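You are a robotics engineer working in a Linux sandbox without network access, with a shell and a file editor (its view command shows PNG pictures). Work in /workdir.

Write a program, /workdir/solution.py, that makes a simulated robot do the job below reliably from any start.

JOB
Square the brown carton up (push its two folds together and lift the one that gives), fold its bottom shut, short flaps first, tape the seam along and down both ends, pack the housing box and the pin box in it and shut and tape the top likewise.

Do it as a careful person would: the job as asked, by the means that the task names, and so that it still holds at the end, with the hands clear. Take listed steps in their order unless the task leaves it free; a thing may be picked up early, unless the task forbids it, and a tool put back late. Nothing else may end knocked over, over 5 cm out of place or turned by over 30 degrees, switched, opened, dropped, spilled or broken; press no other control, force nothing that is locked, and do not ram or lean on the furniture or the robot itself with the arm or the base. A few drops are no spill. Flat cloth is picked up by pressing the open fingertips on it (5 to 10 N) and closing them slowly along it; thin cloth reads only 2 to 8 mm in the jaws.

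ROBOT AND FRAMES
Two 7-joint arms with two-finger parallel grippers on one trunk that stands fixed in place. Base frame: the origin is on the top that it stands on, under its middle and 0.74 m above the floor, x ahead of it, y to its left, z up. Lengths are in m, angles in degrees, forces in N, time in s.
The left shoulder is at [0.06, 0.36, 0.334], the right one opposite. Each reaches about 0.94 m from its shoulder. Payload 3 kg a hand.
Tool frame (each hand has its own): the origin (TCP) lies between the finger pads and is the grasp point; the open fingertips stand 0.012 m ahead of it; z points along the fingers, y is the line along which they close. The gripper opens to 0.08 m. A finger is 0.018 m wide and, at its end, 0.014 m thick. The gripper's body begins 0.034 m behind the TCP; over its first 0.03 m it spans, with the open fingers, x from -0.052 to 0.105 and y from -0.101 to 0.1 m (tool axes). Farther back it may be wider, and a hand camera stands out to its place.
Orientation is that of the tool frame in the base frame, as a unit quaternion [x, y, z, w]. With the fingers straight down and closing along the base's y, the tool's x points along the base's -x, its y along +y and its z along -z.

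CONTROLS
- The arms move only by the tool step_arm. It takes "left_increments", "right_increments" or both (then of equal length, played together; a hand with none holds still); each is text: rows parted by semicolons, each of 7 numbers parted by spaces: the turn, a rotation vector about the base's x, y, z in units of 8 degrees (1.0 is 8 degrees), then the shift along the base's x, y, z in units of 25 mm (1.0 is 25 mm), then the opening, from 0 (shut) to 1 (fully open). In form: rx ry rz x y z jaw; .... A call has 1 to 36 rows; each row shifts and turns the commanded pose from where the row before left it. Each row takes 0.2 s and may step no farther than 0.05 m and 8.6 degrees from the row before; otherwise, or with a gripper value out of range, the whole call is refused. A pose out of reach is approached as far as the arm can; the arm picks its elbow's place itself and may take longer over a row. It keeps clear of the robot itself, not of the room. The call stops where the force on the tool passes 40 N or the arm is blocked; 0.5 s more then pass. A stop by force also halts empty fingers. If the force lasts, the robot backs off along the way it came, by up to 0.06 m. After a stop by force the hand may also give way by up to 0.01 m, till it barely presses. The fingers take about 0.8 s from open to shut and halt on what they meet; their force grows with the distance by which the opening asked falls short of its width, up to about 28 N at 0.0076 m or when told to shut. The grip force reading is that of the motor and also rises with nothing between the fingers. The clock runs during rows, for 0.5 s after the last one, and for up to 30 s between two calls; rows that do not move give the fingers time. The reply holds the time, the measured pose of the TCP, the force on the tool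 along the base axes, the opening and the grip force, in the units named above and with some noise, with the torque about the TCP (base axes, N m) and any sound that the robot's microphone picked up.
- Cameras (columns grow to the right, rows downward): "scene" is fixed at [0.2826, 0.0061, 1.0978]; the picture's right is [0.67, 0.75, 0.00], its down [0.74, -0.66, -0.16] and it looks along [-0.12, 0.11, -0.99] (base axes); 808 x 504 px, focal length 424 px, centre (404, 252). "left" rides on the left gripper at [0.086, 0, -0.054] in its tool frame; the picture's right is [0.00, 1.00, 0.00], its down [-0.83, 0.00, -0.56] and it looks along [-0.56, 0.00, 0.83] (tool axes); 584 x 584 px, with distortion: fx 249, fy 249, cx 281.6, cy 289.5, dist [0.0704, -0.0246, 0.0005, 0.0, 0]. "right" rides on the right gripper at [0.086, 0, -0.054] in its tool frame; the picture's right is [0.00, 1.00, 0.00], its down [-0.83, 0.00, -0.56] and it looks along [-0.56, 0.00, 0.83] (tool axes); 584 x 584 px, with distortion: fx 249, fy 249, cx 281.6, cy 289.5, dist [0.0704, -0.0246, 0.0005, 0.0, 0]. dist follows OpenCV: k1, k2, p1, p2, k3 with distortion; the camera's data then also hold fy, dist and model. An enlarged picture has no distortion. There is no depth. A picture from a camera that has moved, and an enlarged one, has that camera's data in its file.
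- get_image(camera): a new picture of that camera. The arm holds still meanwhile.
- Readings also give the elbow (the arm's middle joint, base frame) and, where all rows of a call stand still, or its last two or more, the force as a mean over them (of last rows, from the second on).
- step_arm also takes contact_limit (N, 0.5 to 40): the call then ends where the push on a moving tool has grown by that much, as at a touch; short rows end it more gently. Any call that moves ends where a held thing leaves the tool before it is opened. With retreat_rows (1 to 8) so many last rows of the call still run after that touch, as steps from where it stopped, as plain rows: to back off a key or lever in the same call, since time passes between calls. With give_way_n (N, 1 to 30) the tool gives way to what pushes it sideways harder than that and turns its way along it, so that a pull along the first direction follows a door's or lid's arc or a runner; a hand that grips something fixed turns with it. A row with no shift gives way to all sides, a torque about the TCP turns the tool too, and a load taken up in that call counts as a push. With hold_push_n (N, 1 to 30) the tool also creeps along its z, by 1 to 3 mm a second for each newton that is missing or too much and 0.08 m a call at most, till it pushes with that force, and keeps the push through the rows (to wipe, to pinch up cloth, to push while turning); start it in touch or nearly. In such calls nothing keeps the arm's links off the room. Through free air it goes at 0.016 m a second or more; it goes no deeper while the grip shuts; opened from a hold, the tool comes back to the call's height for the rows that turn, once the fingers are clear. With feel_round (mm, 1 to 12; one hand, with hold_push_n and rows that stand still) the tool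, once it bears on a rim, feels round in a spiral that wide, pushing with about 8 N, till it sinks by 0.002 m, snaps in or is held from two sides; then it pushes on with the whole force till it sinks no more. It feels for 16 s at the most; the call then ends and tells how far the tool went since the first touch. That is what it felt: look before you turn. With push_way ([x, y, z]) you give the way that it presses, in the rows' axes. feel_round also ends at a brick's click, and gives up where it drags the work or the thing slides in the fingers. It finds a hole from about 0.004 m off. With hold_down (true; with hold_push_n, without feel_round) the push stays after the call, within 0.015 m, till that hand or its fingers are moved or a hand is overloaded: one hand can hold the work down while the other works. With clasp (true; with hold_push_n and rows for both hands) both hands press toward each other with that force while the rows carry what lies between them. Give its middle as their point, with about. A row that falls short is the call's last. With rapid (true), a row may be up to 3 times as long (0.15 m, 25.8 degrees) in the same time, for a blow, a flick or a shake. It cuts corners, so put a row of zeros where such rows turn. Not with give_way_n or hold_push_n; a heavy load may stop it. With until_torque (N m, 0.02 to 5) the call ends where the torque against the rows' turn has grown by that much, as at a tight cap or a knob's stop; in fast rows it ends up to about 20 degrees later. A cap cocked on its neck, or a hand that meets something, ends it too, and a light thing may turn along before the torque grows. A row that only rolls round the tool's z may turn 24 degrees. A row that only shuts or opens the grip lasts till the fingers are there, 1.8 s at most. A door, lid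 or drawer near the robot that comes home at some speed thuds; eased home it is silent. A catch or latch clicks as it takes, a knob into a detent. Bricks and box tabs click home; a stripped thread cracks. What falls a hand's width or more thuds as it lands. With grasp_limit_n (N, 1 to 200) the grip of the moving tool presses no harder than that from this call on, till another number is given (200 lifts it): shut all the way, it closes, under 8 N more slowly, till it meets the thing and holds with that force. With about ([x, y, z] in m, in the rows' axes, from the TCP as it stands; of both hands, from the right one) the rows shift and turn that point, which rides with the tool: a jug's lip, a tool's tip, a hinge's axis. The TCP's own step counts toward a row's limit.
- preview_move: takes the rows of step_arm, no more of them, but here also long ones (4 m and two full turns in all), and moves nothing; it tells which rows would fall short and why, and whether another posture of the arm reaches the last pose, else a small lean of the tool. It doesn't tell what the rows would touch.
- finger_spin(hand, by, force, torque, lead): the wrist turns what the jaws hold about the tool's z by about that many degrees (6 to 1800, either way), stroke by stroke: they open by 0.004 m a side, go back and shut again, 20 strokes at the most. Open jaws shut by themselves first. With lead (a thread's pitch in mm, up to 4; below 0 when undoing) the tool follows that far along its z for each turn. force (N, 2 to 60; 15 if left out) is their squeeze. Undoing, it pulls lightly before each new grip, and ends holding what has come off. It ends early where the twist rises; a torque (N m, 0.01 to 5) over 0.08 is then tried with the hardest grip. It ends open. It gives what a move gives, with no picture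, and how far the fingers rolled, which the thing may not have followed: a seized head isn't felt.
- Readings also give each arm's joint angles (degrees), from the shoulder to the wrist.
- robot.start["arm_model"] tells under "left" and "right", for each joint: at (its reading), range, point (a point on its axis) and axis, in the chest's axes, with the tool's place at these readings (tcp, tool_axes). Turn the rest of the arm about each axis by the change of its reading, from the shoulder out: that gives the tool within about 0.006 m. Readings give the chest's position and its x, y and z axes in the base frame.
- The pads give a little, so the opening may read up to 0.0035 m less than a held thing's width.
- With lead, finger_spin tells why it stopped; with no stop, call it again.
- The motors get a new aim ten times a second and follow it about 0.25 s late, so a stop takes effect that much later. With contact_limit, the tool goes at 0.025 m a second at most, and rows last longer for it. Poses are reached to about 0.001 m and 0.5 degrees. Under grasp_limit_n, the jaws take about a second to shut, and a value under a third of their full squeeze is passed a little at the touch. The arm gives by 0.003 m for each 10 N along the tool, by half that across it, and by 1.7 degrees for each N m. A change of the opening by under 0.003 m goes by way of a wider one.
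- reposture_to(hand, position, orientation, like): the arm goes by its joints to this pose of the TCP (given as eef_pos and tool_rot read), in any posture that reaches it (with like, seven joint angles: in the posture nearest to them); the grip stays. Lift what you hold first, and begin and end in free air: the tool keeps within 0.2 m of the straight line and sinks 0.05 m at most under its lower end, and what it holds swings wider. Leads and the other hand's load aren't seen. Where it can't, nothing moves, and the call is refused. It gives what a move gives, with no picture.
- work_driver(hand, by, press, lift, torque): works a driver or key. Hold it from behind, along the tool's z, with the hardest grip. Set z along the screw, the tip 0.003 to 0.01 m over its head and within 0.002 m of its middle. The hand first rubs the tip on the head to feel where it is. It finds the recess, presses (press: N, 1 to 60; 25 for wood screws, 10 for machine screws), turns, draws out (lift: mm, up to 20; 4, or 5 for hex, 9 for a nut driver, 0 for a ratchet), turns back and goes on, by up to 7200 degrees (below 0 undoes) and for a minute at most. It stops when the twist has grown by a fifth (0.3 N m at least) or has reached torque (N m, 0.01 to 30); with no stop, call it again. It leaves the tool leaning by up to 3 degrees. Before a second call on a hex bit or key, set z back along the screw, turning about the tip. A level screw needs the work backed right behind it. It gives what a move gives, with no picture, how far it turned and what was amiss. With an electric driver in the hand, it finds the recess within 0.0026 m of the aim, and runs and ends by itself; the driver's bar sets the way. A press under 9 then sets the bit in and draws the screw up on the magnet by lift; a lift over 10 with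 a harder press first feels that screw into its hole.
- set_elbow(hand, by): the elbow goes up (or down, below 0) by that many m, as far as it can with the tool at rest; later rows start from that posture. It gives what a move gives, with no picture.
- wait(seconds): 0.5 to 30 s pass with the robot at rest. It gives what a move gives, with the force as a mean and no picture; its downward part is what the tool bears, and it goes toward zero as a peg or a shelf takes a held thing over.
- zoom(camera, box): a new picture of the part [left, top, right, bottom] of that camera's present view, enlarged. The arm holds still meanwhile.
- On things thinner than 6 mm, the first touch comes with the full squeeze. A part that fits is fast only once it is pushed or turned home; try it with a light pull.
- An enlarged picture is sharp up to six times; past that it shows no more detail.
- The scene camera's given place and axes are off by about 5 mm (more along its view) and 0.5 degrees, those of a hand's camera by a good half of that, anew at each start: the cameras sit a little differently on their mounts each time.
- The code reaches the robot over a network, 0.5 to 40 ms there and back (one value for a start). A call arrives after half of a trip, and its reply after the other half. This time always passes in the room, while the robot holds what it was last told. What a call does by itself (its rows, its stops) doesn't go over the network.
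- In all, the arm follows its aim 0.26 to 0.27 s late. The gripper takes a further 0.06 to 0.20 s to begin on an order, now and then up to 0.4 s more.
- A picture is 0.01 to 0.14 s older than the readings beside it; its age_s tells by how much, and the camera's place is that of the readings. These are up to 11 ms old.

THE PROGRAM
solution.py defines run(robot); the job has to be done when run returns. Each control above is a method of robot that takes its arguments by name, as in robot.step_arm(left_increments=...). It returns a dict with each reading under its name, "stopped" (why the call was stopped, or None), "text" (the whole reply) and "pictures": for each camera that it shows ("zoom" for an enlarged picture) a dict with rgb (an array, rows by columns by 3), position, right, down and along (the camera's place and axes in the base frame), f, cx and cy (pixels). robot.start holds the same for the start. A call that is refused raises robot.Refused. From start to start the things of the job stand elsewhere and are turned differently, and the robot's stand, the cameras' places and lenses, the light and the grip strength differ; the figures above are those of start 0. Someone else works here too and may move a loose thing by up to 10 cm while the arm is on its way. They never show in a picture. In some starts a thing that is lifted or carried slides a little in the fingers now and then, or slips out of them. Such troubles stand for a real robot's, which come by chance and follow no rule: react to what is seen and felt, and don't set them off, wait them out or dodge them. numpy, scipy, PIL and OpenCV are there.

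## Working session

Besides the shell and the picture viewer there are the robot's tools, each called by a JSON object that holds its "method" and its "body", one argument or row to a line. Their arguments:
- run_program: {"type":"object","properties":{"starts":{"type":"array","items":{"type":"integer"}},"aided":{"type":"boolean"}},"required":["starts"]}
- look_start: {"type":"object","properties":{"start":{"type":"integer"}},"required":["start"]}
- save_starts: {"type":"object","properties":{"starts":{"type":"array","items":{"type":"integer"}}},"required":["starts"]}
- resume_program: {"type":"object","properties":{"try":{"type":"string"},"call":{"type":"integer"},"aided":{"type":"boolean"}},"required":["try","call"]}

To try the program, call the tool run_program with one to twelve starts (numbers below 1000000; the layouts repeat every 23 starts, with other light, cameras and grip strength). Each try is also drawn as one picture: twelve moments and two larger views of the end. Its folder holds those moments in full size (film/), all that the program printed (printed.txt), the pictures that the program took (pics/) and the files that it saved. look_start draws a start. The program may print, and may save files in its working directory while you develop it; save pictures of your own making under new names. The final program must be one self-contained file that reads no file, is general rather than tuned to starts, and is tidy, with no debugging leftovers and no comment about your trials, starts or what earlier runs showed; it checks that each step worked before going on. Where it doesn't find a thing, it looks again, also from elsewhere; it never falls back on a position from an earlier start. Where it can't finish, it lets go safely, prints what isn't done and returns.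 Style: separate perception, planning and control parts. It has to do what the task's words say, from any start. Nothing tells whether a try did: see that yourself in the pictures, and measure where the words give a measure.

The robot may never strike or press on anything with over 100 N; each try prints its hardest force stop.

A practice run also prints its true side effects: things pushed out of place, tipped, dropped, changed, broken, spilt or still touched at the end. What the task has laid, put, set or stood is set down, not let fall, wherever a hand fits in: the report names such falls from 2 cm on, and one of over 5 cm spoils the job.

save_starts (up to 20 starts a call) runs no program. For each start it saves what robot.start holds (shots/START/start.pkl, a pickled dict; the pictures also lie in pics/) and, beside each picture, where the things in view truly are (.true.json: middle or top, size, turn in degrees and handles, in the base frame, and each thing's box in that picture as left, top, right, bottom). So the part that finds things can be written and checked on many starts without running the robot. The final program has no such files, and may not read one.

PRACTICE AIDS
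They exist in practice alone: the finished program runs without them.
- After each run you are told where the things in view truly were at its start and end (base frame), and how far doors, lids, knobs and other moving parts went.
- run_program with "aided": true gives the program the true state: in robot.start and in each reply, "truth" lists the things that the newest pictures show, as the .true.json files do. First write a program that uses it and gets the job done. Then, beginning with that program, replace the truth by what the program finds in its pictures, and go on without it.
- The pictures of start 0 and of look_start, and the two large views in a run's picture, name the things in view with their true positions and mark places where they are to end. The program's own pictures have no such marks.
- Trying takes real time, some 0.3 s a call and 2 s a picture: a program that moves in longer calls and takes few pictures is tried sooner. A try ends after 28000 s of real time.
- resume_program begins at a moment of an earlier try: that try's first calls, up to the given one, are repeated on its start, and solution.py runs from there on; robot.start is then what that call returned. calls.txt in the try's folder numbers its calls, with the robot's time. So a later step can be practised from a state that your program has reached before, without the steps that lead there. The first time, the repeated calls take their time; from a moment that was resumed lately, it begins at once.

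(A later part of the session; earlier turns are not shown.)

View /workdir/view/a1.png

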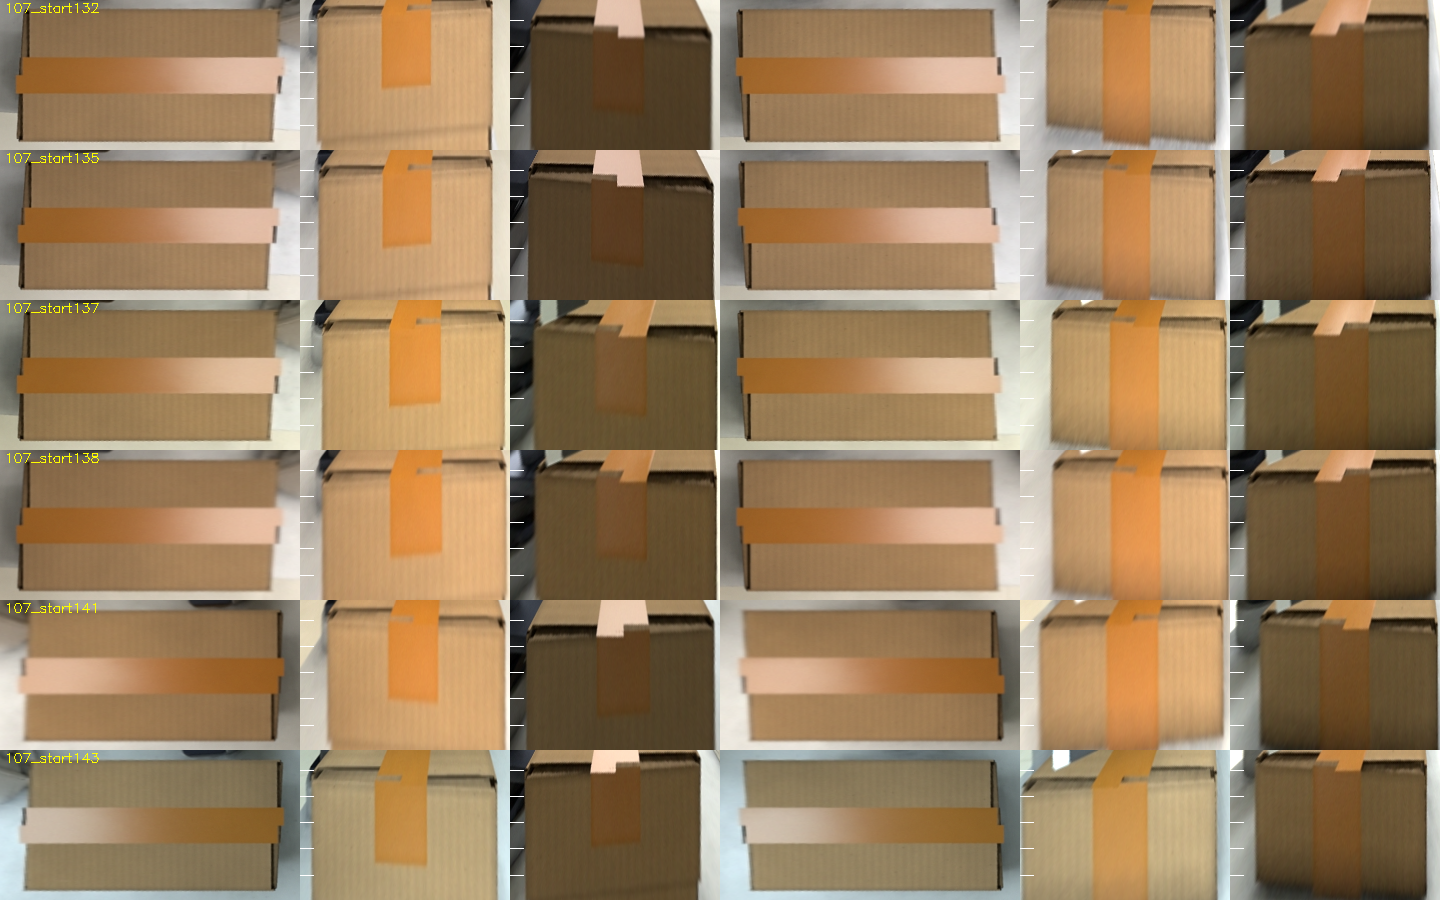

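View /workdir/view/a2.png

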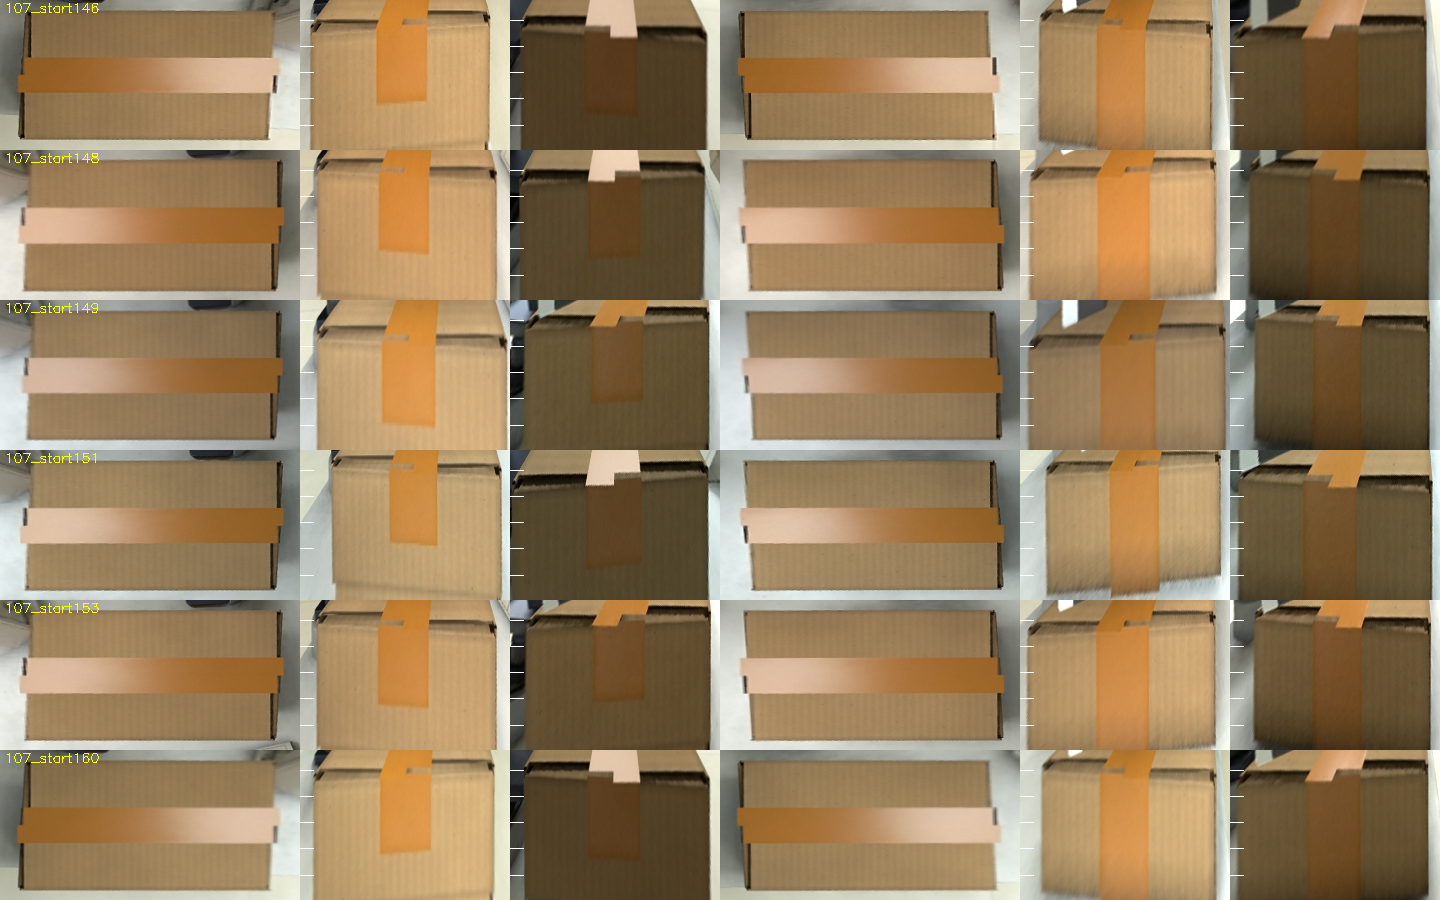

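```bash
cd /workdir; cat src/a_base.py src/b_shapes.py
```

```text
"""Square up a flat carton, tape its bottom, pack two boxes into it and tape its top.

Parts, in this order: geometry, the robot's body, the things' shapes, perception,
planning, control, and the job itself. Lengths are in m, angles in degrees, and
poses are 4 x 4 matrices in the base frame.
"""
import itertools
import re
from contextlib import contextmanager, suppress
from dataclasses import dataclass, field, replace

import cv2
import numpy as np
from scipy.ndimage import map_coordinates
from scipy.spatial.transform import Rotation


class Trouble(Exception):
    """A step has not worked."""


class Blocked(Trouble):
    """A move could not be made as planned. What the hand holds is still in it."""


class Slipped(Trouble):
    """A held thing has left the fingers."""


# ======================================================================================
# Geometry
# ======================================================================================

X, Y, Z = np.eye(3)
MIRROR = np.diag([1.0, -1.0, 1.0, 1.0])


def vec(*values):
    return np.array(values, float)


def cos(angle):
    return np.cos(np.radians(angle))


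def sin(angle):
    return np.sin(np.radians(angle))


def wrap(angle, period=360):
    return (angle + period / 2) % period - period / 2


def turn(axis, angle):
    return Rotation.from_rotvec(np.asarray(axis) * np.radians(angle)).as_matrix()


def axes(z, x):
    """The orientation whose z points along z and whose x is nearest to x."""
    z = z / np.linalg.norm(z)
    x = x - z * (x @ z)
    x = x / np.linalg.norm(x)
    return np.column_stack([x, np.cross(z, x), z])


def pose(place=(0, 0, 0), rotation=np.eye(3)):
    result = np.eye(4)
    result[:3, :3], result[:3, 3] = rotation, place
    return result


def flat_pose(x, y, yaw):
    return pose((x, y, 0), turn(Z, yaw))


def yaw_of(frame):
    return np.degrees(np.arctan2(frame[1, 0], frame[0, 0]))


def moved(frame, shift):
    return pose(shift) @ frame


def carry_points(frame, points):
    return np.asarray(points) @ frame[:3, :3].T + frame[:3, 3]


def mirrored(frame, side):
    """The frame itself for the left side (+1), its mirror image for the right (-1)."""
    return frame if side > 0 else MIRROR @ frame @ MIRROR


def difference(start, end):
    """Shift and rotation vector (degrees) that lead from one pose to another."""
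    spin = Rotation.from_matrix(end[:3, :3] @ start[:3, :3].T).as_rotvec(degrees=True)
    return end[:3, 3] - start[:3, 3], spin


def steps_between(start, end, stride, swing):
    shift, spin = difference(start, end)
    return max(1, int(np.ceil(max(np.linalg.norm(shift) / stride, np.linalg.norm(spin) / swing) - 1e-6)))


def subdivide(way, stride, swing):
    poses = [way[0]]
    for start, end in zip(way, way[1:]):
        shift, spin = difference(start, end)
        count = steps_between(start, end, stride, swing)
        for part in np.arange(1, count + 1) / count:
            poses.append(pose(start[:3, 3] + shift * part, turn(spin, part) @ start[:3, :3]))
    return poses


def cuboid(low, high):
    return np.array(list(itertools.product(*zip(low, high))), float)


# ======================================================================================
# The robot's body
# ======================================================================================

LEFT, RIGHT = 1, -1                      # an arm is named by its side; -arm is the other one
ARM_NAME = {LEFT: "left", RIGHT: "right"}
SHOULDER = vec(0.06, -0.36, 0.334)       # of the right arm; the left one is its mirror image
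JOINT_LOW = vec(-164, -99, -164, 6, -164, -33, -209)
JOINT_HIGH = vec(164, 99, 164, 174, 164, 179, 119)
UPPER_ARM, ELBOW_STEP, FOREARM, WRIST_STEP, TOOL_LENGTH = 0.316, 0.0825, 0.384, 0.088, 0.207
REST = vec(0, -40, 0, 100, 0, 80, -20)   # high above the table, out of the other arm's way
JAW_SPAN, FINGER_TIP, FINGER_THICKNESS, FINGER_HALF_WIDTH = 0.08, 0.012, 0.014, 0.009

# Spheres (x, y, z, radius) that cover the hand (tool frame) and the fixed parts (base frame).
HAND_SPHERES = np.array([[0, y, -0.066, 0.034] for y in (-0.068, -0.034, 0, 0.034, 0.068)]
                        + [[0.088, 0, -0.058, 0.02], [0.055, 0, -0.07, 0.014], [-0.04, 0, -0.064, 0.02]]
                        + [[0, y, -0.012, 0.014] for y in (-0.045, 0, 0.045)])
BASE_SPHERES = np.array([[x, y, z, r] for y in (-0.36, 0.36) for x, z, r in (
    (0.06, 0.05, 0.094), (0.06, 0.12, 0.088), (0.06, 0.19, 0.056), (0.06, 0.26, 0.056), (-0.02, 0.06, 0.08))])
POST_SPHERES = np.array([[0, 0, 0.03, 0.055], [0, 0, 0.08, 0.055], [0.03, 0, 0.14, 0.035],
                         [-0.03, 0, 0.14, 0.04], [-0.09, 0, 0.14, 0.04], [-0.15, 0, 0.95, 0.1]]
                        + [[0.018 - 0.24 * z, 0, z, 0.03] for z in np.arange(0.18, 0.9, 0.04)])
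WEB, ELBOW, FORE, WRIST, HAND, LOAD = 5, 7, 9, 14, 20, 31      # where these parts begin in an arm's list of spheres
NO_LOAD = np.zeros((0, 4))


def _about(axis, radians):
    i, j = (axis + 1) % 3, (axis + 2) % 3
    result = np.zeros(np.shape(radians) + (3, 3))
    result[..., axis, axis] = 1
    result[..., i, i] = result[..., j, j] = np.cos(radians)
    result[..., j, i] = np.sin(radians)
    result[..., i, j] = -result[..., j, i]
    return result


class Chain:
    """The right arm's links for one posture or for an array of postures."""

    def __init__(self, joints):
        angles = np.radians(np.asarray(joints, float))
        self.turns = [_about(2, angles[..., 0])]
        for i in range(1, 7):
            self.turns.append(self.turns[-1] @ _about(1 if i % 2 else 2, angles[..., i]))
        upper, fore, wrist = self.turns[2], self.turns[3], self.turns[5]
        self.elbow = SHOULDER + upper[..., 2] * UPPER_ARM + upper[..., 0] * ELBOW_STEP
        self.wrist = self.elbow - fore[..., 0] * ELBOW_STEP + fore[..., 2] * FOREARM
        self.flange = self.wrist - wrist[..., 0] * WRIST_STEP
        self.tcp = self.flange + wrist[..., 2] * TOOL_LENGTH
        self.axes = np.stack([r[..., 1 if i % 2 else 2] for i, r in enumerate(self.turns)], -2)

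    def jacobian(self):
        shoulder = np.broadcast_to(SHOULDER, self.tcp.shape)
        pivots = np.stack([shoulder] * 3 + [self.elbow, self.wrist, self.wrist, self.flange], -2)
        shifts = np.cross(self.axes, self.tcp[..., None, :] - pivots)
        return np.concatenate([shifts, 0.3 * self.axes], -1).swapaxes(-1, -2)


def tool_pose(arm, joints):
    chain = Chain(joints)
    return mirrored(pose(chain.tcp, chain.turns[6]), -arm)


def arm_spheres(arm, joints, load=NO_LOAD):
    """Centres and radii of the spheres that cover an arm, its hand and what the hand holds."""
    chain = Chain(joints)
    _, lift, upper, bend, fore, side, roll = np.moveaxis(chain.axes, -2, 0)
    links = ([(SHOULDER + lift * d, 0.065) for d in (0.06, -0.06)]
             + [(SHOULDER + upper * d, 0.06) for d in (0.1, 0.17, 0.24)]
             + [(SHOULDER + upper * 0.075 + lift * d, 0.058) for d in (0.045, -0.045)]
             + [(chain.elbow + bend * d, 0.062) for d in (0.05, -0.05)]
             + [(chain.wrist - fore * d + side * s, r) for d, s, r in (
                 (0.31, 0, 0.06), (0.23, 0, 0.06), (0.17, 0.05, 0.045), (0.12, 0.08, 0.035),
                 (0.06, 0.08, 0.04), (0, 0.075, 0.052), (0, 0, 0.055))]
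             + [(chain.flange + roll * d, 0.047) for d in (-0.04, 0.01, 0.06, 0.09)])
    flip = vec(1, -arm, 1)
    held = np.vstack([HAND_SPHERES, load])
    on_tool = chain.tcp[..., None, :] + (held[:, :3] * flip) @ chain.turns[6].swapaxes(-1, -2)
    centres = np.concatenate([np.stack([c for c, _ in links], -2), on_tool], -2)
    return centres * flip, np.r_[[r for _, r in links], held[:, 3]]


def joint_margin(joints):
    return np.minimum(joints - JOINT_LOW, JOINT_HIGH - joints).min(-1)


def postures(arm, tool, spacing=10):
    """Postures that reach a pose, about `spacing` degrees apart (closed form over the last joint)."""
    tool = mirrored(tool, -arm)
    q7 = np.radians(np.arange(JOINT_LOW[6], JOINT_HIGH[6], 0.5))
    r6 = tool[:3, :3] @ _about(2, -q7)
    wrist = tool[:3, 3] - tool[:3, 2] * TOOL_LENGTH + r6[..., 0] * WRIST_STEP - SHOULDER
    upper, fore = np.hypot(UPPER_ARM, ELBOW_STEP), np.hypot(FOREARM, ELBOW_STEP)
    found = []
    with np.errstate(invalid="ignore", divide="ignore"):
        q4 = (np.arccos(((wrist ** 2).sum(1) - upper ** 2 - fore ** 2) / (2 * upper * fore))
              + np.arctan2(ELBOW_STEP, UPPER_ARM) + np.arctan2(ELBOW_STEP, FOREARM))
        across = ELBOW_STEP * (np.cos(q4) - 1) - UPPER_ARM * np.sin(q4)
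        along = ELBOW_STEP * np.sin(q4) + UPPER_ARM * np.cos(q4) + FOREARM
        w6 = np.einsum("nji,nj->ni", r6, wrist)
        for bend, lean in itertools.product((1, -1), repeat=2):
            q6 = np.arctan2(-w6[:, 0], w6[:, 2]) + bend * np.arccos(along / np.hypot(w6[:, 0], w6[:, 2]))
            r5 = r6 @ _about(1, -q6)
            w5 = np.einsum("nji,nj->ni", r5, wrist)
            q5 = np.arctan2(-w5[:, 1] / across, w5[:, 0] / across)
            r3 = r5 @ _about(2, -q5) @ _about(1, -q4)
            q1 = np.arctan2(lean * r3[:, 1, 2], lean * r3[:, 0, 2])
            q2 = lean * np.arccos(np.clip(r3[:, 2, 2], -1, 1))
            q3 = np.arctan2(lean * r3[:, 2, 1], -lean * r3[:, 2, 0])
            q6 = (q6 + np.pi / 2) % (2 * np.pi) - np.pi / 2
            last = None
            joints = np.degrees(np.c_[q1, q2, q3, q4, q5, q6, q7])
            for candidate in joints[joint_margin(joints) > 3]:
                if last is None or np.abs(candidate - last).max() > spacing:
                    found.append(candidate)
                    last = candidate
    return np.reshape(found, (-1, 7))


def follow(arm, starts, poses):
    """How the arm tracks poses from each start posture: joint paths and the worst pose errors."""
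    joints, path, worst = np.array(starts, float), [], 0
    for target in poses:
        target = mirrored(target, -arm)
        for _ in range(2):
            chain = Chain(joints)
            jacobian, off = chain.jacobian(), target[:3, :3] @ chain.turns[6].swapaxes(-1, -2)
            twist = (off - off.swapaxes(-1, -2))[:, [2, 0, 1], [1, 2, 0]]
            error = np.c_[target[:3, 3] - chain.tcp, 0.15 * twist]
            gram = jacobian @ jacobian.swapaxes(-1, -2) + 2e-5 * np.eye(6)
            step = np.degrees(jacobian.swapaxes(-1, -2) @ np.linalg.solve(gram, error[..., None]))[..., 0]
            joints = joints + step / np.maximum(1, np.abs(step).max(1, keepdims=True) / 8)
        path.append(joints)
        worst = np.maximum(worst, np.linalg.norm(error, axis=1))
    return np.stack(path, 1), worst
# ======================================================================================
# The things' shapes: each is a list of convex solids, given by their corners
# ======================================================================================

GUN, CARTON = "tape gun", "carton"

LENGTH, WIDTH, BOARD, FLAP = 0.24, 0.17, 0.004, 0.086      # the carton, between its hinges
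SHORT_HINGE, LONG_HINGE = 0.047, 0.0505                     # from the walls' middle
OPEN_END, SHUT_END = LONG_HINGE + FLAP, LONG_HINGE + BOARD
UPRIGHT_MIDDLE = SHUT_END - 0.002                           # the shut bottom gives a little
SHORT_FLAPS, LONG_FLAPS = ("+y", "-y"), ("+x", "-x")
SPRUNG, CREASED = 46, 95                                    # where a flap rests once folded level, and once pinched
FOLDED = 35                                                 # a flap bent less than this has not been down

BOX_SIZE = {"housing box": vec(0.125, 0.054, 0.03), "pin box": vec(0.085, 0.056, 0.04)}
BOX_COLOUR = {"housing box": "blue", "pin box": "green"}

LEAFLET_WIDTH, LEAFLET_HEIGHT, LEAFLET_LEAN = 0.42, 0.3, 28

# The gun's frame: x toward its nose, z up as it lies, the origin at half its thickness.
GUN_HALF_THICKNESS = 0.029
ROLLER, ROLLER_RADIUS = vec(0.1415, -0.049, 0), 0.012
ROLL, ROLL_RADIUS = vec(0.0375, 0.011, 0), 0.0535
HANDLE = cuboid((-0.152, -0.026, -0.015), (-0.018, -0.004, 0.015))
GUN_SPHERES = np.array([[x, -0.015, 0, 0.02] for x in (-0.135, -0.1, -0.07)]
                       + [[*ROLL + 0.028 * vec(cos(a), sin(a), 0), 0.031] for a in range(0, 360, 60)]
                       + [[0.1, -0.03, 0, 0.03], [*ROLLER, 0.025]])


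def tube_section(opening):
    """Hinges (y, z) of the carton on its long wall: near fold, foot, far fold, shoulder."""
    rise = WIDTH * vec(cos(opening), sin(opening))
    near, foot = vec(-LENGTH / 2, BOARD), vec(LENGTH / 2, BOARD)
    return np.array([near, foot, foot + rise, near + rise])


def tube_shape(opening, side):
    """The carton on its long wall, with the fold that gives on the given side."""
    hinges, slant = tube_section(opening), vec(sin(opening), -cos(opening)) / 4
    outward = BOARD * np.array([(0, -1), slant, (0, 1), -slant])
    corners = np.vstack([hinges + outward, np.roll(hinges, -1, 0) + outward])
    return [np.array([[x, side * y, z] for x in (-OPEN_END, OPEN_END) for y, z in corners])]


@dataclass
class Carton:
    """The carton on end. Its seam runs along its y, and `bends` are those of the upper flaps."""
    x: float
    y: float
    yaw: float
    middle: float                        # height of the walls' middle
    shear: float = 0.0
    bends: dict = field(default_factory=lambda: dict.fromkeys(SHORT_FLAPS + LONG_FLAPS, 0.0))

    @property
    def frame(self):
        return flat_pose(self.x, self.y, self.yaw)

    @property
    def top(self):
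        return self.middle + SHUT_END

    @property
    def shut(self):
        return replace(self, bends=dict.fromkeys(self.bends, 90.0))

    def hinge(self, flap):
        """A flap's hinge in the carton's frame: x runs along it, y points into the carton."""
        sign, across = (1 if flap[0] == "+" else -1), turn(Z, self.shear) @ X
        if flap in SHORT_FLAPS:
            return pose(sign * Y * LENGTH / 2 + Z * (self.middle + SHORT_HINGE), axes(Z, -sign * across))
        return pose(sign * across * WIDTH / 2 + Z * (self.middle + LONG_HINGE), axes(Z, sign * Y))

    def boards(self):
        """The four walls, then the four upper flaps: each as a frame and its corners in that frame."""
        walls, flaps = [], []
        for flap, bend in self.bends.items():
            hinge = self.frame @ self.hinge(flap)
            half = (WIDTH if flap in SHORT_FLAPS else LENGTH) / 2
            walls.append((hinge, cuboid((-half, -BOARD, -hinge[2, 3]), (half, 0, 0))))
            flaps.append((hinge @ pose(rotation=turn(X, -bend)), cuboid((0.002 - half, -BOARD, 0), (half - 0.002, 0, FLAP))))
        return walls + flaps

    def shape(self):
        solids = [carry_points(*board) for board in self.boards()]
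        return [np.vstack(solids[:4])] + solids[4:]


def box_shape(size):
    return [cuboid(size * (-0.5, -0.5, 0), size * (0.5, 0.5, 1))]


def gun_shape():
    rim = [ROLL + ROLL_RADIUS * vec(cos(a), sin(a), 0) + Z * z for a in range(0, 360, 15) for z in (-0.024, 0.024)]
    return [HANDLE, np.array(rim)]
```

```bash
cd /workdir; cat src/c_see.py
```

```text
# ======================================================================================
# Perception
# ======================================================================================

@dataclass
class Colour:
    low: float                           # hue in degrees, in the plane of log red/green and log blue/green
    high: float
    least_tint: float
    convex: bool = False                 # are its patches
    fringe: float = 2                    # pixels that blur may take off a patch


COLOURS = {"brown": Colour(-72, -35, 0.26, fringe=5), "red": Colour(-25, 15, 0.33), "gun": Colour(-68, 15, 0.22),
           "green": Colour(170, 225, 0.2, convex=True), "blue": Colour(90, 135, 0.24, convex=True)}
BLEED = 2                                # pixels that blur may add to a patch


def tint_of(rgb):
    """Each pixel's colour as a complex number, with the picture's grey at zero."""
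    light = np.log(cv2.GaussianBlur(rgb.astype(np.float32), (0, 0), 0.8) + 6)
    tint = light[..., 0] - light[..., 1] + 1j * (light[..., 2] - light[..., 1])
    pale = tint[(rgb[..., 1] > 50) & (rgb.max(-1) < 245) & (np.abs(tint + 0.07j) < 0.22)]
    if len(pale) < 500:
        return tint
    grey = np.median(pale.real) + 1j * np.percentile(pale.imag, 75)
    return tint - pale[np.argsort(np.abs(pale - grey))[:len(pale) // 3]].mean()


class View:
    """A picture, its camera, and the spheres of the robot that may hide things in it."""

    def __init__(self, picture, blockers, correction=np.eye(4)):
        self.rgb = np.asarray(picture["rgb"])
        self.tint = tint_of(self.rgb)
        self.frame = pose(picture["position"], np.column_stack([picture[k] for k in ("right", "down", "along")])) @ correction
        self.focal = vec(picture["f"], picture.get("fy", picture["f"]))
        self.centre = vec(picture["cx"], picture["cy"])
        self.lens = picture.get("dist", (0, 0, 0, 0, 0))
        self.blockers = blockers
        self._masks, self._distances = {}, {}

    def _plane(self, points):
        local = (points - self.frame[:3, 3]) @ self.frame[:3, :3]
        return local[..., :2] / np.maximum(local[..., 2:], 1e-3)

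    def pixels(self, points):
        plane = self._plane(points)
        r2 = np.minimum((plane ** 2).sum(-1, keepdims=True), 3.0)
        k1, k2, p1, p2, k3 = self.lens
        skew = vec(p2, p1)
        plane = plane * (1 + r2 * (k1 + r2 * (k2 + r2 * k3)) + 2 * (plane @ skew)[..., None]) + r2 * skew
        return self.centre + self.focal * plane

    def read(self, image, points):
        """An image's values where the points appear."""
        columns, rows = np.moveaxis(self.pixels(points), -1, 0)
        return map_coordinates(image, [rows, columns], order=1, mode="nearest")

    def framed(self, points):
        pixels = self.pixels(points)
        return np.all((pixels > 4) & (pixels < vec(*self.rgb.shape[1::-1]) - 5), -1)

    def shows(self, points):
        """Which of the points lie in the picture with no part of the robot before them."""
        rays, centres = points - self.frame[:3, 3], self.blockers[:, :3] - self.frame[:3, 3]
        nearest = np.clip(rays @ centres.T / (rays ** 2).sum(1)[:, None], 0, 1)
        misses = np.linalg.norm(rays[:, None] * nearest[..., None] - centres, axis=-1) > self.blockers[:, 3]
        return self.framed(points) & misses.all(1)

    def mask(self, colour):
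        if colour not in self._masks:
            wanted = COLOURS[colour]
            hue = (np.degrees(np.angle(self.tint)) - wanted.low) % 360
            raw = ((hue < wanted.high - wanted.low) & (np.abs(self.tint) > wanted.least_tint)).astype(np.uint8)
            raw = cv2.morphologyEx(raw, cv2.MORPH_CLOSE, np.ones((5, 5), np.uint8))
            filled = np.zeros_like(raw)
            for contour in cv2.findContours(raw, cv2.RETR_EXTERNAL, cv2.CHAIN_APPROX_SIMPLE)[0]:
                if cv2.contourArea(contour) > 20:
                    cv2.fillPoly(filled, [cv2.convexHull(contour) if wanted.convex else contour], 1)
            self._masks[colour] = filled
        return self._masks[colour]

    def edge_distance(self, colour, points):
        """How many pixels the points lie outside the colour's patches (negative inside)."""
        if colour not in self._distances:
            mask = self.mask(colour)
            inside, outside = (cv2.distanceTransform(m, cv2.DIST_L2, cv2.DIST_MASK_PRECISE) for m in (mask, 1 - mask))
            signed = np.clip(np.where(mask > 0, 0.5 - inside, outside - 0.5), -500, 500)
            self._distances[colour] = cv2.GaussianBlur(signed, (0, 0), 1.0)
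        return self.read(self._distances[colour], points)

    def outline(self, solids):
        """Points on the solids' common outline, as weights of their corners."""
        flat = [(self._plane(solid) * self.focal).astype(np.float32) for solid in solids]
        rings = [cv2.convexHull(points, returnPoints=False)[:, 0] for points in flat]
        firsts = np.cumsum([0] + [len(solid) for solid in solids])
        weights = []
        for solid, points, ring, first in zip(solids, flat, rings, firsts):
            others = [p[r] for p, r in zip(flat, rings) if p is not points]
            for a, b in zip(ring, np.roll(ring, -1)):
                edge = points[b] - points[a]
                outward = vec(edge[1], -edge[0]) / (np.linalg.norm(edge) + 1e-9)
                count = int(min(np.linalg.norm(edge) / 5, 50) + 0.5)
                for part in (np.arange(count) + 0.5) / max(count, 1):
                    probe = self._plane(solid[a] * (1 - part) + solid[b] * part) * self.focal + 2.5 * outward
                    if all(cv2.pointPolygonTest(other, tuple(probe), False) < 0 for other in others):
                        weights.append(np.zeros(firsts[-1]))
                        weights[-1][[first + a, first + b]] = 1 - part, part
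        return np.reshape(weights, (-1, firsts[-1]))

    def patches(self, colour, height, least_area):
        """The colour's patches, taken to lie at a height: corners (x, y) of each, largest first."""
        cell = 0.004
        grid = np.stack([*np.mgrid[-0.3:0.8:cell, -0.95:0.95:cell]], -1)
        points = np.dstack([grid, np.full(grid.shape[:2], height)])
        top_view = (self.read(self.mask(colour), points) * self.framed(points)).astype(np.uint8)
        contours = cv2.findContours(top_view, cv2.RETR_EXTERNAL, cv2.CHAIN_APPROX_SIMPLE)[0]
        large = [c for c in contours if cv2.contourArea(c) * cell ** 2 > least_area]
        return [grid[c[:, 0, 1], c[:, 0, 0]].astype(np.float32) for c in sorted(large, key=cv2.contourArea)[::-1]]


@dataclass
class Match:
    values: np.ndarray
    agreement: float                     # share of the visible outline that lies on the colour's edge
    visible: float                       # share of the outline that is in view
    stray: float = 1.0                   # share of the visible outline that lies far from that edge
    size: np.ndarray = None              # of a box, as it lies

    def good(self, agreement=0.7, visible=0.6):
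        return self.agreement >= agreement and self.visible >= visible


def fit(view, colour, shape_of, guess, spread, reach=20):
    """Lays a shape's outline on the edge of a colour, by robust Gauss-Newton steps.

    shape_of(values) gives the solids, and `spread` tells how far each value may be from
    its guess. Edges farther than about `reach` pixels don't draw the outline.
    """
    def misses(trial):
        return view.edge_distance(colour, shown @ np.vstack(shape_of(trial)))

    guess, spread = np.array(guess, float), np.array(spread, float)
    values = guess.copy()
    for scale in np.r_[np.geomspace(reach, 1.2, 12), 1.2, 1.2]:
        solids = shape_of(values)
        outline, corners = view.outline(solids), np.vstack(solids)
        shown = outline[view.shows(outline @ corners)]
        if len(shown) < 12:
            return Match(values, 0.0, 0.0)
        now = misses(values)
        slopes = np.column_stack([(misses(values + 0.01 * step) - now) / 0.01 for step in np.diag(spread)])
        now = now - np.clip(np.median(now), -BLEED, COLOURS[colour].fringe)
        trust = 1 / (scale * 1.5 * (1 + (now / scale / 1.5) ** 2)) ** 2
        values = values - spread * np.linalg.solve(slopes.T @ (slopes * trust[:, None]) + np.eye(len(guess)),
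                                                   slopes.T @ (trust * now) + (values - guess) / spread)
    near = max(2.5, 0.0025 * view.focal[0] / np.linalg.norm(corners.mean(0) - view.frame[:3, 3]))
    return Match(values, np.mean(np.abs(now) < near), len(shown) / len(outline), np.mean(np.abs(now) > 8))


def rectangle_of(patch):
    """Middle (x, y) of a patch and the direction of its long side."""
    (x, y), (a, b), angle = cv2.minAreaRect(patch)
    return vec(x, y, angle if a > b else angle + 90)


def placed(frame, solids):
    return [carry_points(frame, solid) for solid in solids]


def fit_on_table(view, colour, solids, guesses, height=0.0):
    """The best match (x, y, yaw) of a rigid shape, tried from each guess."""
    def shape_of(values):
        return placed(moved(flat_pose(*values), Z * height), solids)
    matches = [fit(view, colour, shape_of, guess, (0.04, 0.04, 20)) for guess in guesses]
    return max(matches, key=lambda m: m.agreement * min(m.visible, 0.5), default=Match(np.zeros(3), 0.0, 0.0))


def find_box(view, colour, size, floor=0.0):
    patches = view.patches(colour, floor + size[2], 0.3 * size[0] * size[1])[:3]
    return replace(fit_on_table(view, colour, box_shape(size), [rectangle_of(patch) for patch in patches], floor), size=size)


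def find_gun(view):
    """Takes each red patch for the roll's hub and swings the handle round it."""
    along_handle = np.linspace(HANDLE.mean(0) - X * 0.06, HANDLE.mean(0) + X * 0.06, 12)
    guesses = []
    for patch in view.patches("red", 2 * GUN_HALF_THICKNESS, 0.0015)[:4]:
        hub = rectangle_of(patch)[:2]
        trials = [vec(*(hub - (turn(Z, yaw) @ ROLL)[:2]), yaw) for yaw in range(0, 360, 4)]
        hits = [view.read(view.mask("red"), carry_points(flat_pose(*t), along_handle) + Z * 0.04).mean() for t in trials]
        if max(hits) > 0.3:
            guesses.append(trials[np.argmax(hits)])
    return fit_on_table(view, "gun", gun_shape(), guesses, GUN_HALF_THICKNESS)


def find_flat_carton(view):
    """The flat carton's middle, and the yaw at which its length runs along y."""
    guesses = []
    for patch in view.patches("brown", 2 * BOARD, 0.04)[:2]:
        x, y, yaw = rectangle_of(patch)
        guesses += [(x, y + shift, wrap(yaw, 90)) for shift in (0, -0.05, 0.05)]
    return fit_on_table(view, "brown", placed(pose(-Y * WIDTH / 2), tube_shape(2, LEFT)), guesses)


def giving_side(view, frame):
    """The side of the fold that gives: the slits in the flat carton's upper layer lie off it."""
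    def darkest(side):
        band = np.array([[(x, -side * (LENGTH - WIDTH) / 2 + dy, 3 * BOARD) for dy in np.arange(-0.014, 0.015, 0.001)]
                         for x in np.r_[0.065:0.125:0.01, -0.125:-0.065:0.01]])
        band = carry_points(frame, band)
        shades = view.read(view.rgb[..., 0], band[view.shows(band[:, 14])]).astype(float)
        return np.median(shades.min(1) / (np.median(shades, 1) + 1)) if len(shades) else 1.0
    return min((LEFT, RIGHT), key=darkest)


def find_leaflet(views):
    """Sweeps a leaning sheet through the views till its small brown drawings coincide.

    Returns the sheet's frame and the span along it in which it may stand, or None.
    """
    def drawings(view):
        _, labels, stats, _ = cv2.connectedComponentsWithStats(view.mask("brown"))
        return (stats[:, cv2.CC_STAT_AREA] < 3000)[labels].astype(np.uint8)

    def shared(frame):
        points = carry_points(frame, sheet)
        return sheet[np.all([view.read(mask, points) * view.framed(points) for view, mask in zip(views, masks)], 0), 1]

    masks = [drawings(view) for view in views]
    sheet = np.array([(0, y, z) for y in np.arange(-0.5, 0.5, 0.008) for z in np.arange(0.03, 0.26, 0.012)])
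    frames = [flat_pose(x, 0, yaw) @ pose(rotation=turn(Y, LEAFLET_LEAN))
              for x in np.arange(0.3, 0.6, 0.006) for yaw in range(-24, 25, 2)]
    frame = max(frames, key=lambda f: len(shared(f)))
    found = shared(frame)
    if len(found) < 60:
        return None
    first, last = np.percentile(found, (3, 97))
    return frame, last + 0.02 - LEAFLET_WIDTH, first - 0.02 + LEAFLET_WIDTH


def brown_shifts(view, place):
    """Shifts that lead from a place to itself and to the middle of each large brown patch at its height."""
    return [np.zeros(2)] + [rectangle_of(patch)[:2] - place[:2] for patch in view.patches("brown", place[2], 0.02)[:2]]


def first_good(matches):
    """The first of the matches that leaves no doubt, or else the best one."""
    seen = []
    for match in matches:
        if match.good(0.85):
            return match
        seen.append(match)
    return max(seen, key=lambda match: match.agreement * min(match.visible, 0.6))


def fit_tube(view, frame, side, opening):
    """The carton on its long wall, near a frame: values x, y, yaw and how far it is open."""
    def shape_of(values):
        return placed(flat_pose(*values[:3]), tube_shape(values[3], side))
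    middle = carry_points(frame, tube_shape(opening, side)[0].mean(0))
    return first_good(fit(view, "brown", shape_of, (*frame[:2, 3] + shift, yaw_of(frame), guess), (0.04, 0.04, 15, 10), 40)
                      for shift in brown_shifts(view, middle) for guess in dict.fromkeys((opening, 2, 20, 50, 90)))


def fit_carton(view, guess, doubts=()):
    """The standing carton near a guess, and how well it matches. `doubts` are flaps that may be bent otherwise."""
    def carton_of(values):
        return Carton(*values[:3], guess.middle, values[3], dict(zip(guess.bends, values[4:])))

    def match_with(shift, bends):
        return fit(view, "brown", lambda values: carton_of(values).shape(),
                   [*vec(guess.x, guess.y) + shift, guess.yaw, guess.shear, *bends.values()],
                   [0.04, 0.04, 15, 3 if max(bends.values()) > 80 else 10, *(6 if 10 < b < 80 else 1 for b in bends.values())], 40)

    states = [guess.bends] + [{**guess.bends, flap: bend} for flap in doubts
                              for bend in ((0, 22, SPRUNG) if flap in LONG_FLAPS else (0, SPRUNG)) if abs(bend - guess.bends[flap]) > 12]
    if doubts == LONG_FLAPS:
        states += [{**guess.bends, **dict.fromkeys(doubts, bend)} for bend in (SPRUNG, 90)]
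    match = first_good(max((match_with(shift, bends) for bends in states), key=lambda m: m.agreement - 2 * m.stray)
                       for shift in brown_shifts(view, vec(guess.x, guess.y, guess.top)))
    return carton_of(match.values), match


def camera_correction(view, seen, true):
    """The shift and tilt of a camera, in its own frame, which share the move of a place from `seen` to `true`."""
    seen, true = carry_points(np.linalg.inv(view.frame), [seen, true])
    half = (true - seen) / 2
    return pose(half, turn(np.cross(seen, half) / (seen @ seen), np.degrees(1)))


def tape_share(view, carton, places, across):
    """The share of places on the carton whose colour differs from the bare board on both sides."""
    points = carry_points(carton.frame, [[vec(*place) + X * x for x in (-across, 0, across)] for place in places])
    points = points[view.shows(points.reshape(-1, 3)).reshape(-1, 3).all(1)]
    if len(points) < len(places) / 2:
        return 0.0
    tint = view.read(cv2.blur(view.tint.real, (5, 5)), points) + 1j * view.read(cv2.blur(view.tint.imag, (5, 5)), points)
    return np.mean(np.abs(tint[:, ::2] - tint[:, 1:2]).min(1) > 0.065)


def seam_taped(view, carton):
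    return tape_share(view, carton, [(0, y, carton.top) for y in np.linspace(-0.105, 0.105, 15)], 0.05) > 0.9


def end_taped(view, carton, end):
    places = [(0, end * (LENGTH / 2 + BOARD), carton.top - depth) for depth in np.linspace(0.018, 0.04, 10)]
    return tape_share(view, carton, places, 0.05) > 0.75
```

```bash
cd /workdir; cat src/d_plan.py src/f_control.py
```

```text
# ======================================================================================
# Planning: room to move
# ======================================================================================

ARM_GAP = 0.022                          # the robot keeps its arms this far apart
FOOT_GAP = 0.016                         # and this far from their feet, though not what they hold
SHOULDER_GAP, BULGE_GAP = 0.012, 0.028   # and a wrist, and the forearm's bulge, this far from the shoulder
FINE = (0.008, 2.5)                      # shift and turn between the poses at which a way is tried


@dataclass
class Block:
    """A box that the arms keep clear of."""
    frame: np.ndarray
    half: np.ndarray

    @classmethod
    def around(cls, frame, points):
        low, high = np.min(points, 0), np.max(points, 0)
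        return cls(frame @ pose((low + high) / 2), (high - low) / 2)

    def gaps(self, centres, radii):
        beyond = np.abs((centres - self.frame[:3, 3]) @ self.frame[:3, :3]) - self.half
        return np.linalg.norm(np.maximum(beyond, 0), axis=-1) + np.minimum(beyond.max(-1), 0) - radii


def sphere_gap(centres, radii, others, other_radii):
    squares = ((centres ** 2).sum(-1)[..., None] + (others ** 2).sum(-1)[..., None, :]
               - 2 * centres @ others.swapaxes(-1, -2))
    return (np.sqrt(np.maximum(squares, 0)) - radii[:, None] - other_radii).min((-1, -2))


@dataclass
class Room:
    """Where the arms are, what they hold and what stands about."""
    joints: dict
    loads: dict = field(default_factory=lambda: {LEFT: NO_LOAD, RIGHT: NO_LOAD})
    blocks: dict = field(default_factory=dict)

    def with_arm(self, arm, joints):
        """The same room with an arm in another posture, or in several at once."""
        return replace(self, joints={**self.joints, arm: joints})

    def blockers(self, camera):
        """Spheres (x, y, z, radius) of all that may stand in a camera's view."""
        spheres = [BASE_SPHERES + (0, 0, 0, FOOT_GAP), POST_SPHERES[POST_SPHERES[:, 2] < 0.9]]
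        for arm, joints in self.joints.items():
            own = np.column_stack(arm_spheres(arm, joints, self.loads[arm]))
            spheres.append(np.delete(own, [HAND + 5, HAND + 6], 0) if camera == arm else own)
        return np.vstack(spheres) + (0, 0, 0, 0.006)

    def clearance(self, arm, joints, touch=()):
        """The least gap in each posture. The hand and its load may touch what `touch` names."""
        centres, radii = arm_spheres(arm, joints, self.loads[arm])

        def part(first, last=None):
            return centres[..., first:last, :], radii[first:last]

        def limbs(name):
            return part(0, HAND if name in touch else None)

        low, low_radii = limbs("table")
        index = np.arange(len(radii))
        foot_margin = FOOT_GAP * (index < LOAD)
        shoulder_margin = np.where(index <= WRIST, BULGE_GAP, SHOULDER_GAP) * (index < LOAD)
        other, other_radii = arm_spheres(-arm, np.atleast_2d(self.joints[-arm]), self.loads[-arm])
        other_radii = np.tile(other_radii + ARM_GAP * (np.arange(len(other_radii)) < LOAD), len(other))
        gaps = [(low[..., 2] - low_radii).min(-1),
                sphere_gap(*part(2), POST_SPHERES[:, :3], POST_SPHERES[:, 3]),
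                sphere_gap(centres[..., ELBOW:, :], (radii + foot_margin)[ELBOW:], BASE_SPHERES[:, :3], BASE_SPHERES[:, 3]),
                sphere_gap(centres[..., WRIST - 2:, :], (radii + shoulder_margin)[WRIST - 2:], *part(0, WEB)),
                sphere_gap(*part(HAND), *part(WEB, ELBOW)),
                sphere_gap(*part(HAND), *part(FORE, WRIST)),
                sphere_gap(centres, radii - ARM_GAP * (index >= LOAD), other.reshape(-1, 3), other_radii)]
        gaps += [block.gaps(*limbs(name)).min(-1) for name, blocks in self.blocks.items() for block in blocks]
        return np.min(gaps, 0)


@dataclass
class Option:
    """One way, followed from one posture. A score of 1 is roomy, below 0 it cannot be done."""
    score: float
    way: list
    path: np.ndarray


def options(room, arm, way, touch=(), starts=None, spacing=12):
    """Rates a way for every posture that it can begin in."""
    if starts is None:
        starts = postures(arm, way[0], spacing)
        starts = starts[room.clearance(arm, starts, touch) > -0.005] if len(starts) else starts
    if not len(starts):
        return []
    paths, errors = follow(arm, starts, subdivide(way, *FINE))
    samples = paths[:, ::-3]
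    dexterity = np.linalg.svd(Chain(samples).jacobian(), compute_uv=False)[..., -1].min(1)
    scores = np.min([joint_margin(paths).min(1) / 16, room.clearance(arm, samples, touch).min(1) / 0.03,
                     (dexterity - 0.005) / 0.025, 1.5 - errors / 0.004], 0)
    return sorted((Option(score, way, path) for score, path in zip(scores, paths)), key=lambda o: -o.score)


def best_score(room, arm, ways, touch):
    return max((option.score for way in ways for option in options(room, arm, way, touch)), default=-1)


def ranked(room, arm, found):
    """Workable options, the roomy ones that begin near the present posture first."""
    def merit(option):
        return min(option.score, 0.9) - 0.0008 * np.abs(option.path[0] - room.joints[arm]).sum()
    return sorted((option for option in found if option.score > 0), key=merit, reverse=True)


def paired(room, ways, touch):
    """The best option of each arm's ways, which both go together till the shorter one ends, or None."""
    legs = min(len(choice[0]) for choice in ways.values())
    common = {arm: len(subdivide(choice[0][:legs], *FINE)) for arm, choice in ways.items()}

    def score(pair):
        left, right = (pair[arm].path[common[arm] - 1::-10] for arm in (LEFT, RIGHT))
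        gaps = room.with_arm(RIGHT, right).clearance(LEFT, left, touch)
        return min(0.9, gaps.min() / 0.03, *(option.score for option in pair.values()))

    found = [ranked(room, arm, [option for way in choice for option in
                                options(room.with_arm(-arm, REST), arm, way, touch, spacing=8)])[:8]
             for arm, choice in ways.items()]
    best = max((dict(zip(ways, pair)) for pair in itertools.product(*found)), key=score, default=None)
    return best if best and score(best) > 0 else None


def route(room, arm, goal, seed=0):
    """Postures that lead to the goal in straight joint moves, with all the room there is, or None.

    A load is kept near the direct way if that can be done, so that it stays over the table.
    """
    near = [(0.022, detour) for detour in (0.1, 0.2, 0.35) if len(room.loads[arm])]
    for margin, detour in near + [(margin, np.inf) for margin in (0.03, 0.018, 0.01, 0.005)]:
        if path := _grow_trees(room, arm, goal, margin, detour, np.random.default_rng(seed)):
            return path
    return None


def _grow_trees(room, arm, goal, margin, detour, random):
    """Grows a random tree from each end till they see each other, and cuts the path's corners."""
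    def load_place(joints):
        return arm_spheres(arm, joints, room.loads[arm])[0][:, LOAD:].mean(1)

    ends = np.array([room.joints[arm], goal])
    end_gaps = room.clearance(arm, ends) - 0.003

    def free_part(a, b):
        """The postures on the line from a to b, as far as they are clear, and whether that is all."""
        line = np.linspace(a, b, int(np.abs(a - b).max() / 2.5) + 2)
        away = np.maximum(np.abs(line[:, None] - ends).max(-1) - 4, 0)
        clear = room.clearance(arm, line) >= np.minimum(margin, (end_gaps + 0.0008 * away).min(1))
        if detour < np.inf:
            places, bounds = load_place(line), load_place(ends)
            clear &= np.all((places > bounds.min(0) - detour) & (places < bounds.max(0) + detour), 1)
        return (line, True) if clear.all() else (line[:max(clear.argmin() - 1, 0)], False)

    def extend(tree, lure):
        branch = tree[np.linalg.norm(np.array([branch[-1] for branch in tree]) - lure, axis=1).argmin()]
        line, whole = free_part(branch[-1], lure)
        if len(line) < 2:
            return None, False
        tree.append(branch + [line[-1]])
        return tree[-1], whole

    if free_part(*ends)[1]:
        return [goal]
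    trees = [[[ends[0]]], [[ends[1]]]]
    for i in range(1200):
        own, other = trees[i % 2], trees[1 - i % 2]
        lure = own[random.integers(len(own))][-1] + random.normal(0, random.uniform(5, 35), 7)
        branch, _ = extend(own, np.clip(lure, JOINT_LOW + 5, JOINT_HIGH - 5))
        reply, met = extend(other, branch[-1]) if branch else (None, False)
        if met:
            path = (branch + reply[-2::-1])[::-1 if i % 2 else 1]
            for _ in range(80):
                first, last = np.sort(random.integers(0, len(path), 2))
                if last > first + 1 and free_part(path[first], path[last])[1]:
                    path = path[:first + 1] + path[last:]
            return path[1:]
    return None
# ======================================================================================
# Control
# ======================================================================================

class Rig:
    """The robot's controls in terms of poses. It keeps the arms of its room up to date."""

    def __init__(self, robot):
        self.robot, self.readings, self.sounds = robot, {}, []
        self.room = Room({})
        self._note(robot.start)
        self.jaws = dict.fromkeys(ARM_NAME, JAW_SPAN)
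        self.corrections = {}            # of the hands' cameras

    def _note(self, reply):
        self.readings.update(reply)
        self.room.joints.update({arm: np.array(self._read(arm, "joint angles")) for arm in ARM_NAME})
        for line in reply.get("text", "").splitlines():
            if line.startswith("heard"):
                self.sounds += re.findall("rip|snap", line)
        return reply

    def _read(self, arm, name):
        return self.readings[f"{ARM_NAME[arm]}_{name}"]

    def _judge(self, reply, exact=True):
        """Whether a call has ended at a touch that was asked for. Other stops are troubles."""
        stop = self._note(reply)["stopped"]
        if stop and "held thing left" in stop:
            raise Slipped("a thing slipped out of the fingers")
        if stop and "as much as was asked" not in stop:
            raise Blocked(stop)
        if exact and "out of reach" in reply["text"]:
            raise Blocked("an arm fell short of its aim")
        return bool(stop)

    def tool(self, arm):
        return pose(self._read(arm, "eef_pos"), Rotation.from_quat(self._read(arm, "tool_rot")).as_matrix())

    def force(self, arm):
        return np.array(self._read(arm, "contact_force"))

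    def opening(self, arm):
        return self._read(arm, "opening")

    def grip(self, arm):
        return self._read(arm, "grasp_force")

    def view(self, arm=None):
        """A new view from a hand's camera, or from the scene camera."""
        camera = ARM_NAME.get(arm, "scene")
        picture = self._note(self.robot.get_image(camera=camera))["pictures"][camera]
        return View(picture, self.room.blockers(arm), self.corrections.get(arm, pose()))

    def play(self, ways, stride=0.02, swing=5, rest=1, exact=True, **manner):
        """Shifts and turns each hand as its way does, from wherever it is aimed now."""
        rows = {arm: [] for arm in ways}
        for leg in range(max(map(len, ways.values())) - 1):
            ends = {arm: [way[min(leg + i, len(way) - 1)] for i in (0, 1)] for arm, way in ways.items()}
            count = max(steps_between(*pair, stride, swing) for pair in ends.values())
            for arm, pair in ends.items():
                shift, spin = difference(*pair)
                rows[arm] += [np.r_[spin / 8, shift / 0.025] / count] * count
        for arm in ways:
            rows[arm] = [" ".join(f"{value:.5f}" for value in (*row, self.jaws[arm] / JAW_SPAN))
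                         for row in rows[arm] + [np.zeros(6)] * rest]
        for first in range(0, max(map(len, rows.values())), 36):
            increments = {f"{ARM_NAME[arm]}_increments": "; ".join(rows[arm][first:first + 36]) for arm in ways}
            try:
                if self._judge(self.robot.step_arm(**increments, **manner), exact):
                    return True
            except self.robot.Refused as refusal:
                raise Blocked(f"a move was refused: {refusal}") from refusal
        return False

    def go(self, ways, **manner):
        """Leads each hand from where it is through the poses of its way."""
        return self.play({arm: [self.tool(arm), *way] for arm, way in ways.items()}, **manner)

    def shift(self, arm, by, **manner):
        return self.go({arm: [moved(self.tool(arm), by)]}, **manner)

    def feel(self, arm, by, force=2.5, stride=0.002):
        """Creeps along a shift till the tool touches something; tells whether it has."""
        return self.shift(arm, by, stride=stride, contact_limit=force)

    def bear(self, arm, direction, force, way=None, rest=8, **manner):
        """Pushes in a direction with a steady force, at rest or along a way."""
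        self.play({arm: way or [self.tool(arm)]}, rest=rest, hold_push_n=force,
                  push_way=[float(value) for value in direction], **manner)

    def set_jaws(self, jaws, rest=4):
        self.jaws.update(jaws)
        self.go({arm: [] for arm in jaws}, rest=rest)

    def travel(self, arm, goal):
        """Takes an arm to a posture, round whatever is in the way."""
        for attempt in range(10):
            for corner in route(self.room, arm, goal, seed=attempt) or ():
                if not self._swing(arm, corner, 20 if attempt else 55):
                    break
            there = steps_between(self.tool(arm), tool_pose(arm, goal), 0.02, 5) == 1
            if np.abs(self.room.joints[arm] - goal).max() < (25 if there else 12):
                return
        raise Blocked(f"the {ARM_NAME[arm]} arm found no way")

    def _swing(self, arm, goal, most):
        """A straight joint move in pieces; tells whether the arm has kept to it.

        Where a piece is refused, the tool alone is led a little on.
        """
        start = self.room.joints[arm]
        for joints in np.linspace(start, goal, int(np.ceil((np.abs(goal - start).max() - 0.3) / most)) + 1)[1:]:
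            tool = tool_pose(arm, joints)
            try:
                self._judge(self.robot.reposture_to(
                    hand=ARM_NAME[arm], position=tool[:3, 3].tolist(), like=joints.tolist(),
                    orientation=Rotation.from_matrix(tool[:3, :3]).as_quat().tolist()))
            except self.robot.Refused:
                line = np.linspace(self.room.joints[arm], joints, 6)[1:]
                self.go({arm: [tool_pose(arm, q) for q in line if np.abs(q - self.room.joints[arm]).max() <= 20]}, exact=False)
                return False
            if np.abs(self.room.joints[arm] - joints).max() > 20:
                return False
        return True

    def begin(self, arm, ways, touch=()):
        """Takes an arm to the beginning of the best of the ways, and returns that way."""
        found = [option for way in ways for option in options(self.room, arm, way, touch)]
        for option in ranked(self.room, arm, found)[:4]:
            if route(self.room, arm, option.path[0]):
                self.travel(arm, option.path[0])
                return option.way
        raise Blocked(f"the {ARM_NAME[arm]} arm cannot get at it")

    def onward(self, arm, ways, touch):
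        """The best of the ways for an arm to go on from where it is, or None."""
        here, starts = self.tool(arm), self.room.joints[arm][None]
        found = ranked(self.room, arm, [option for way in ways for option in options(self.room, arm, [here, *way], touch, starts)])
        return found[0].way[1:] if found else None

    def begin_both(self, ways, touch):
        """Likewise for both arms, each with its own list of ways."""
        pair = paired(self.room, ways, touch)
        if not pair:
            raise Blocked("the arms cannot both get at it")
        self.rest(list(pair)[1])
        for arm, option in pair.items():
            self.travel(arm, option.path[0])
        return {arm: option.way for arm, option in pair.items()}

    def rest(self, *arms):
        for arm in arms:
            self.travel(arm, REST)
```

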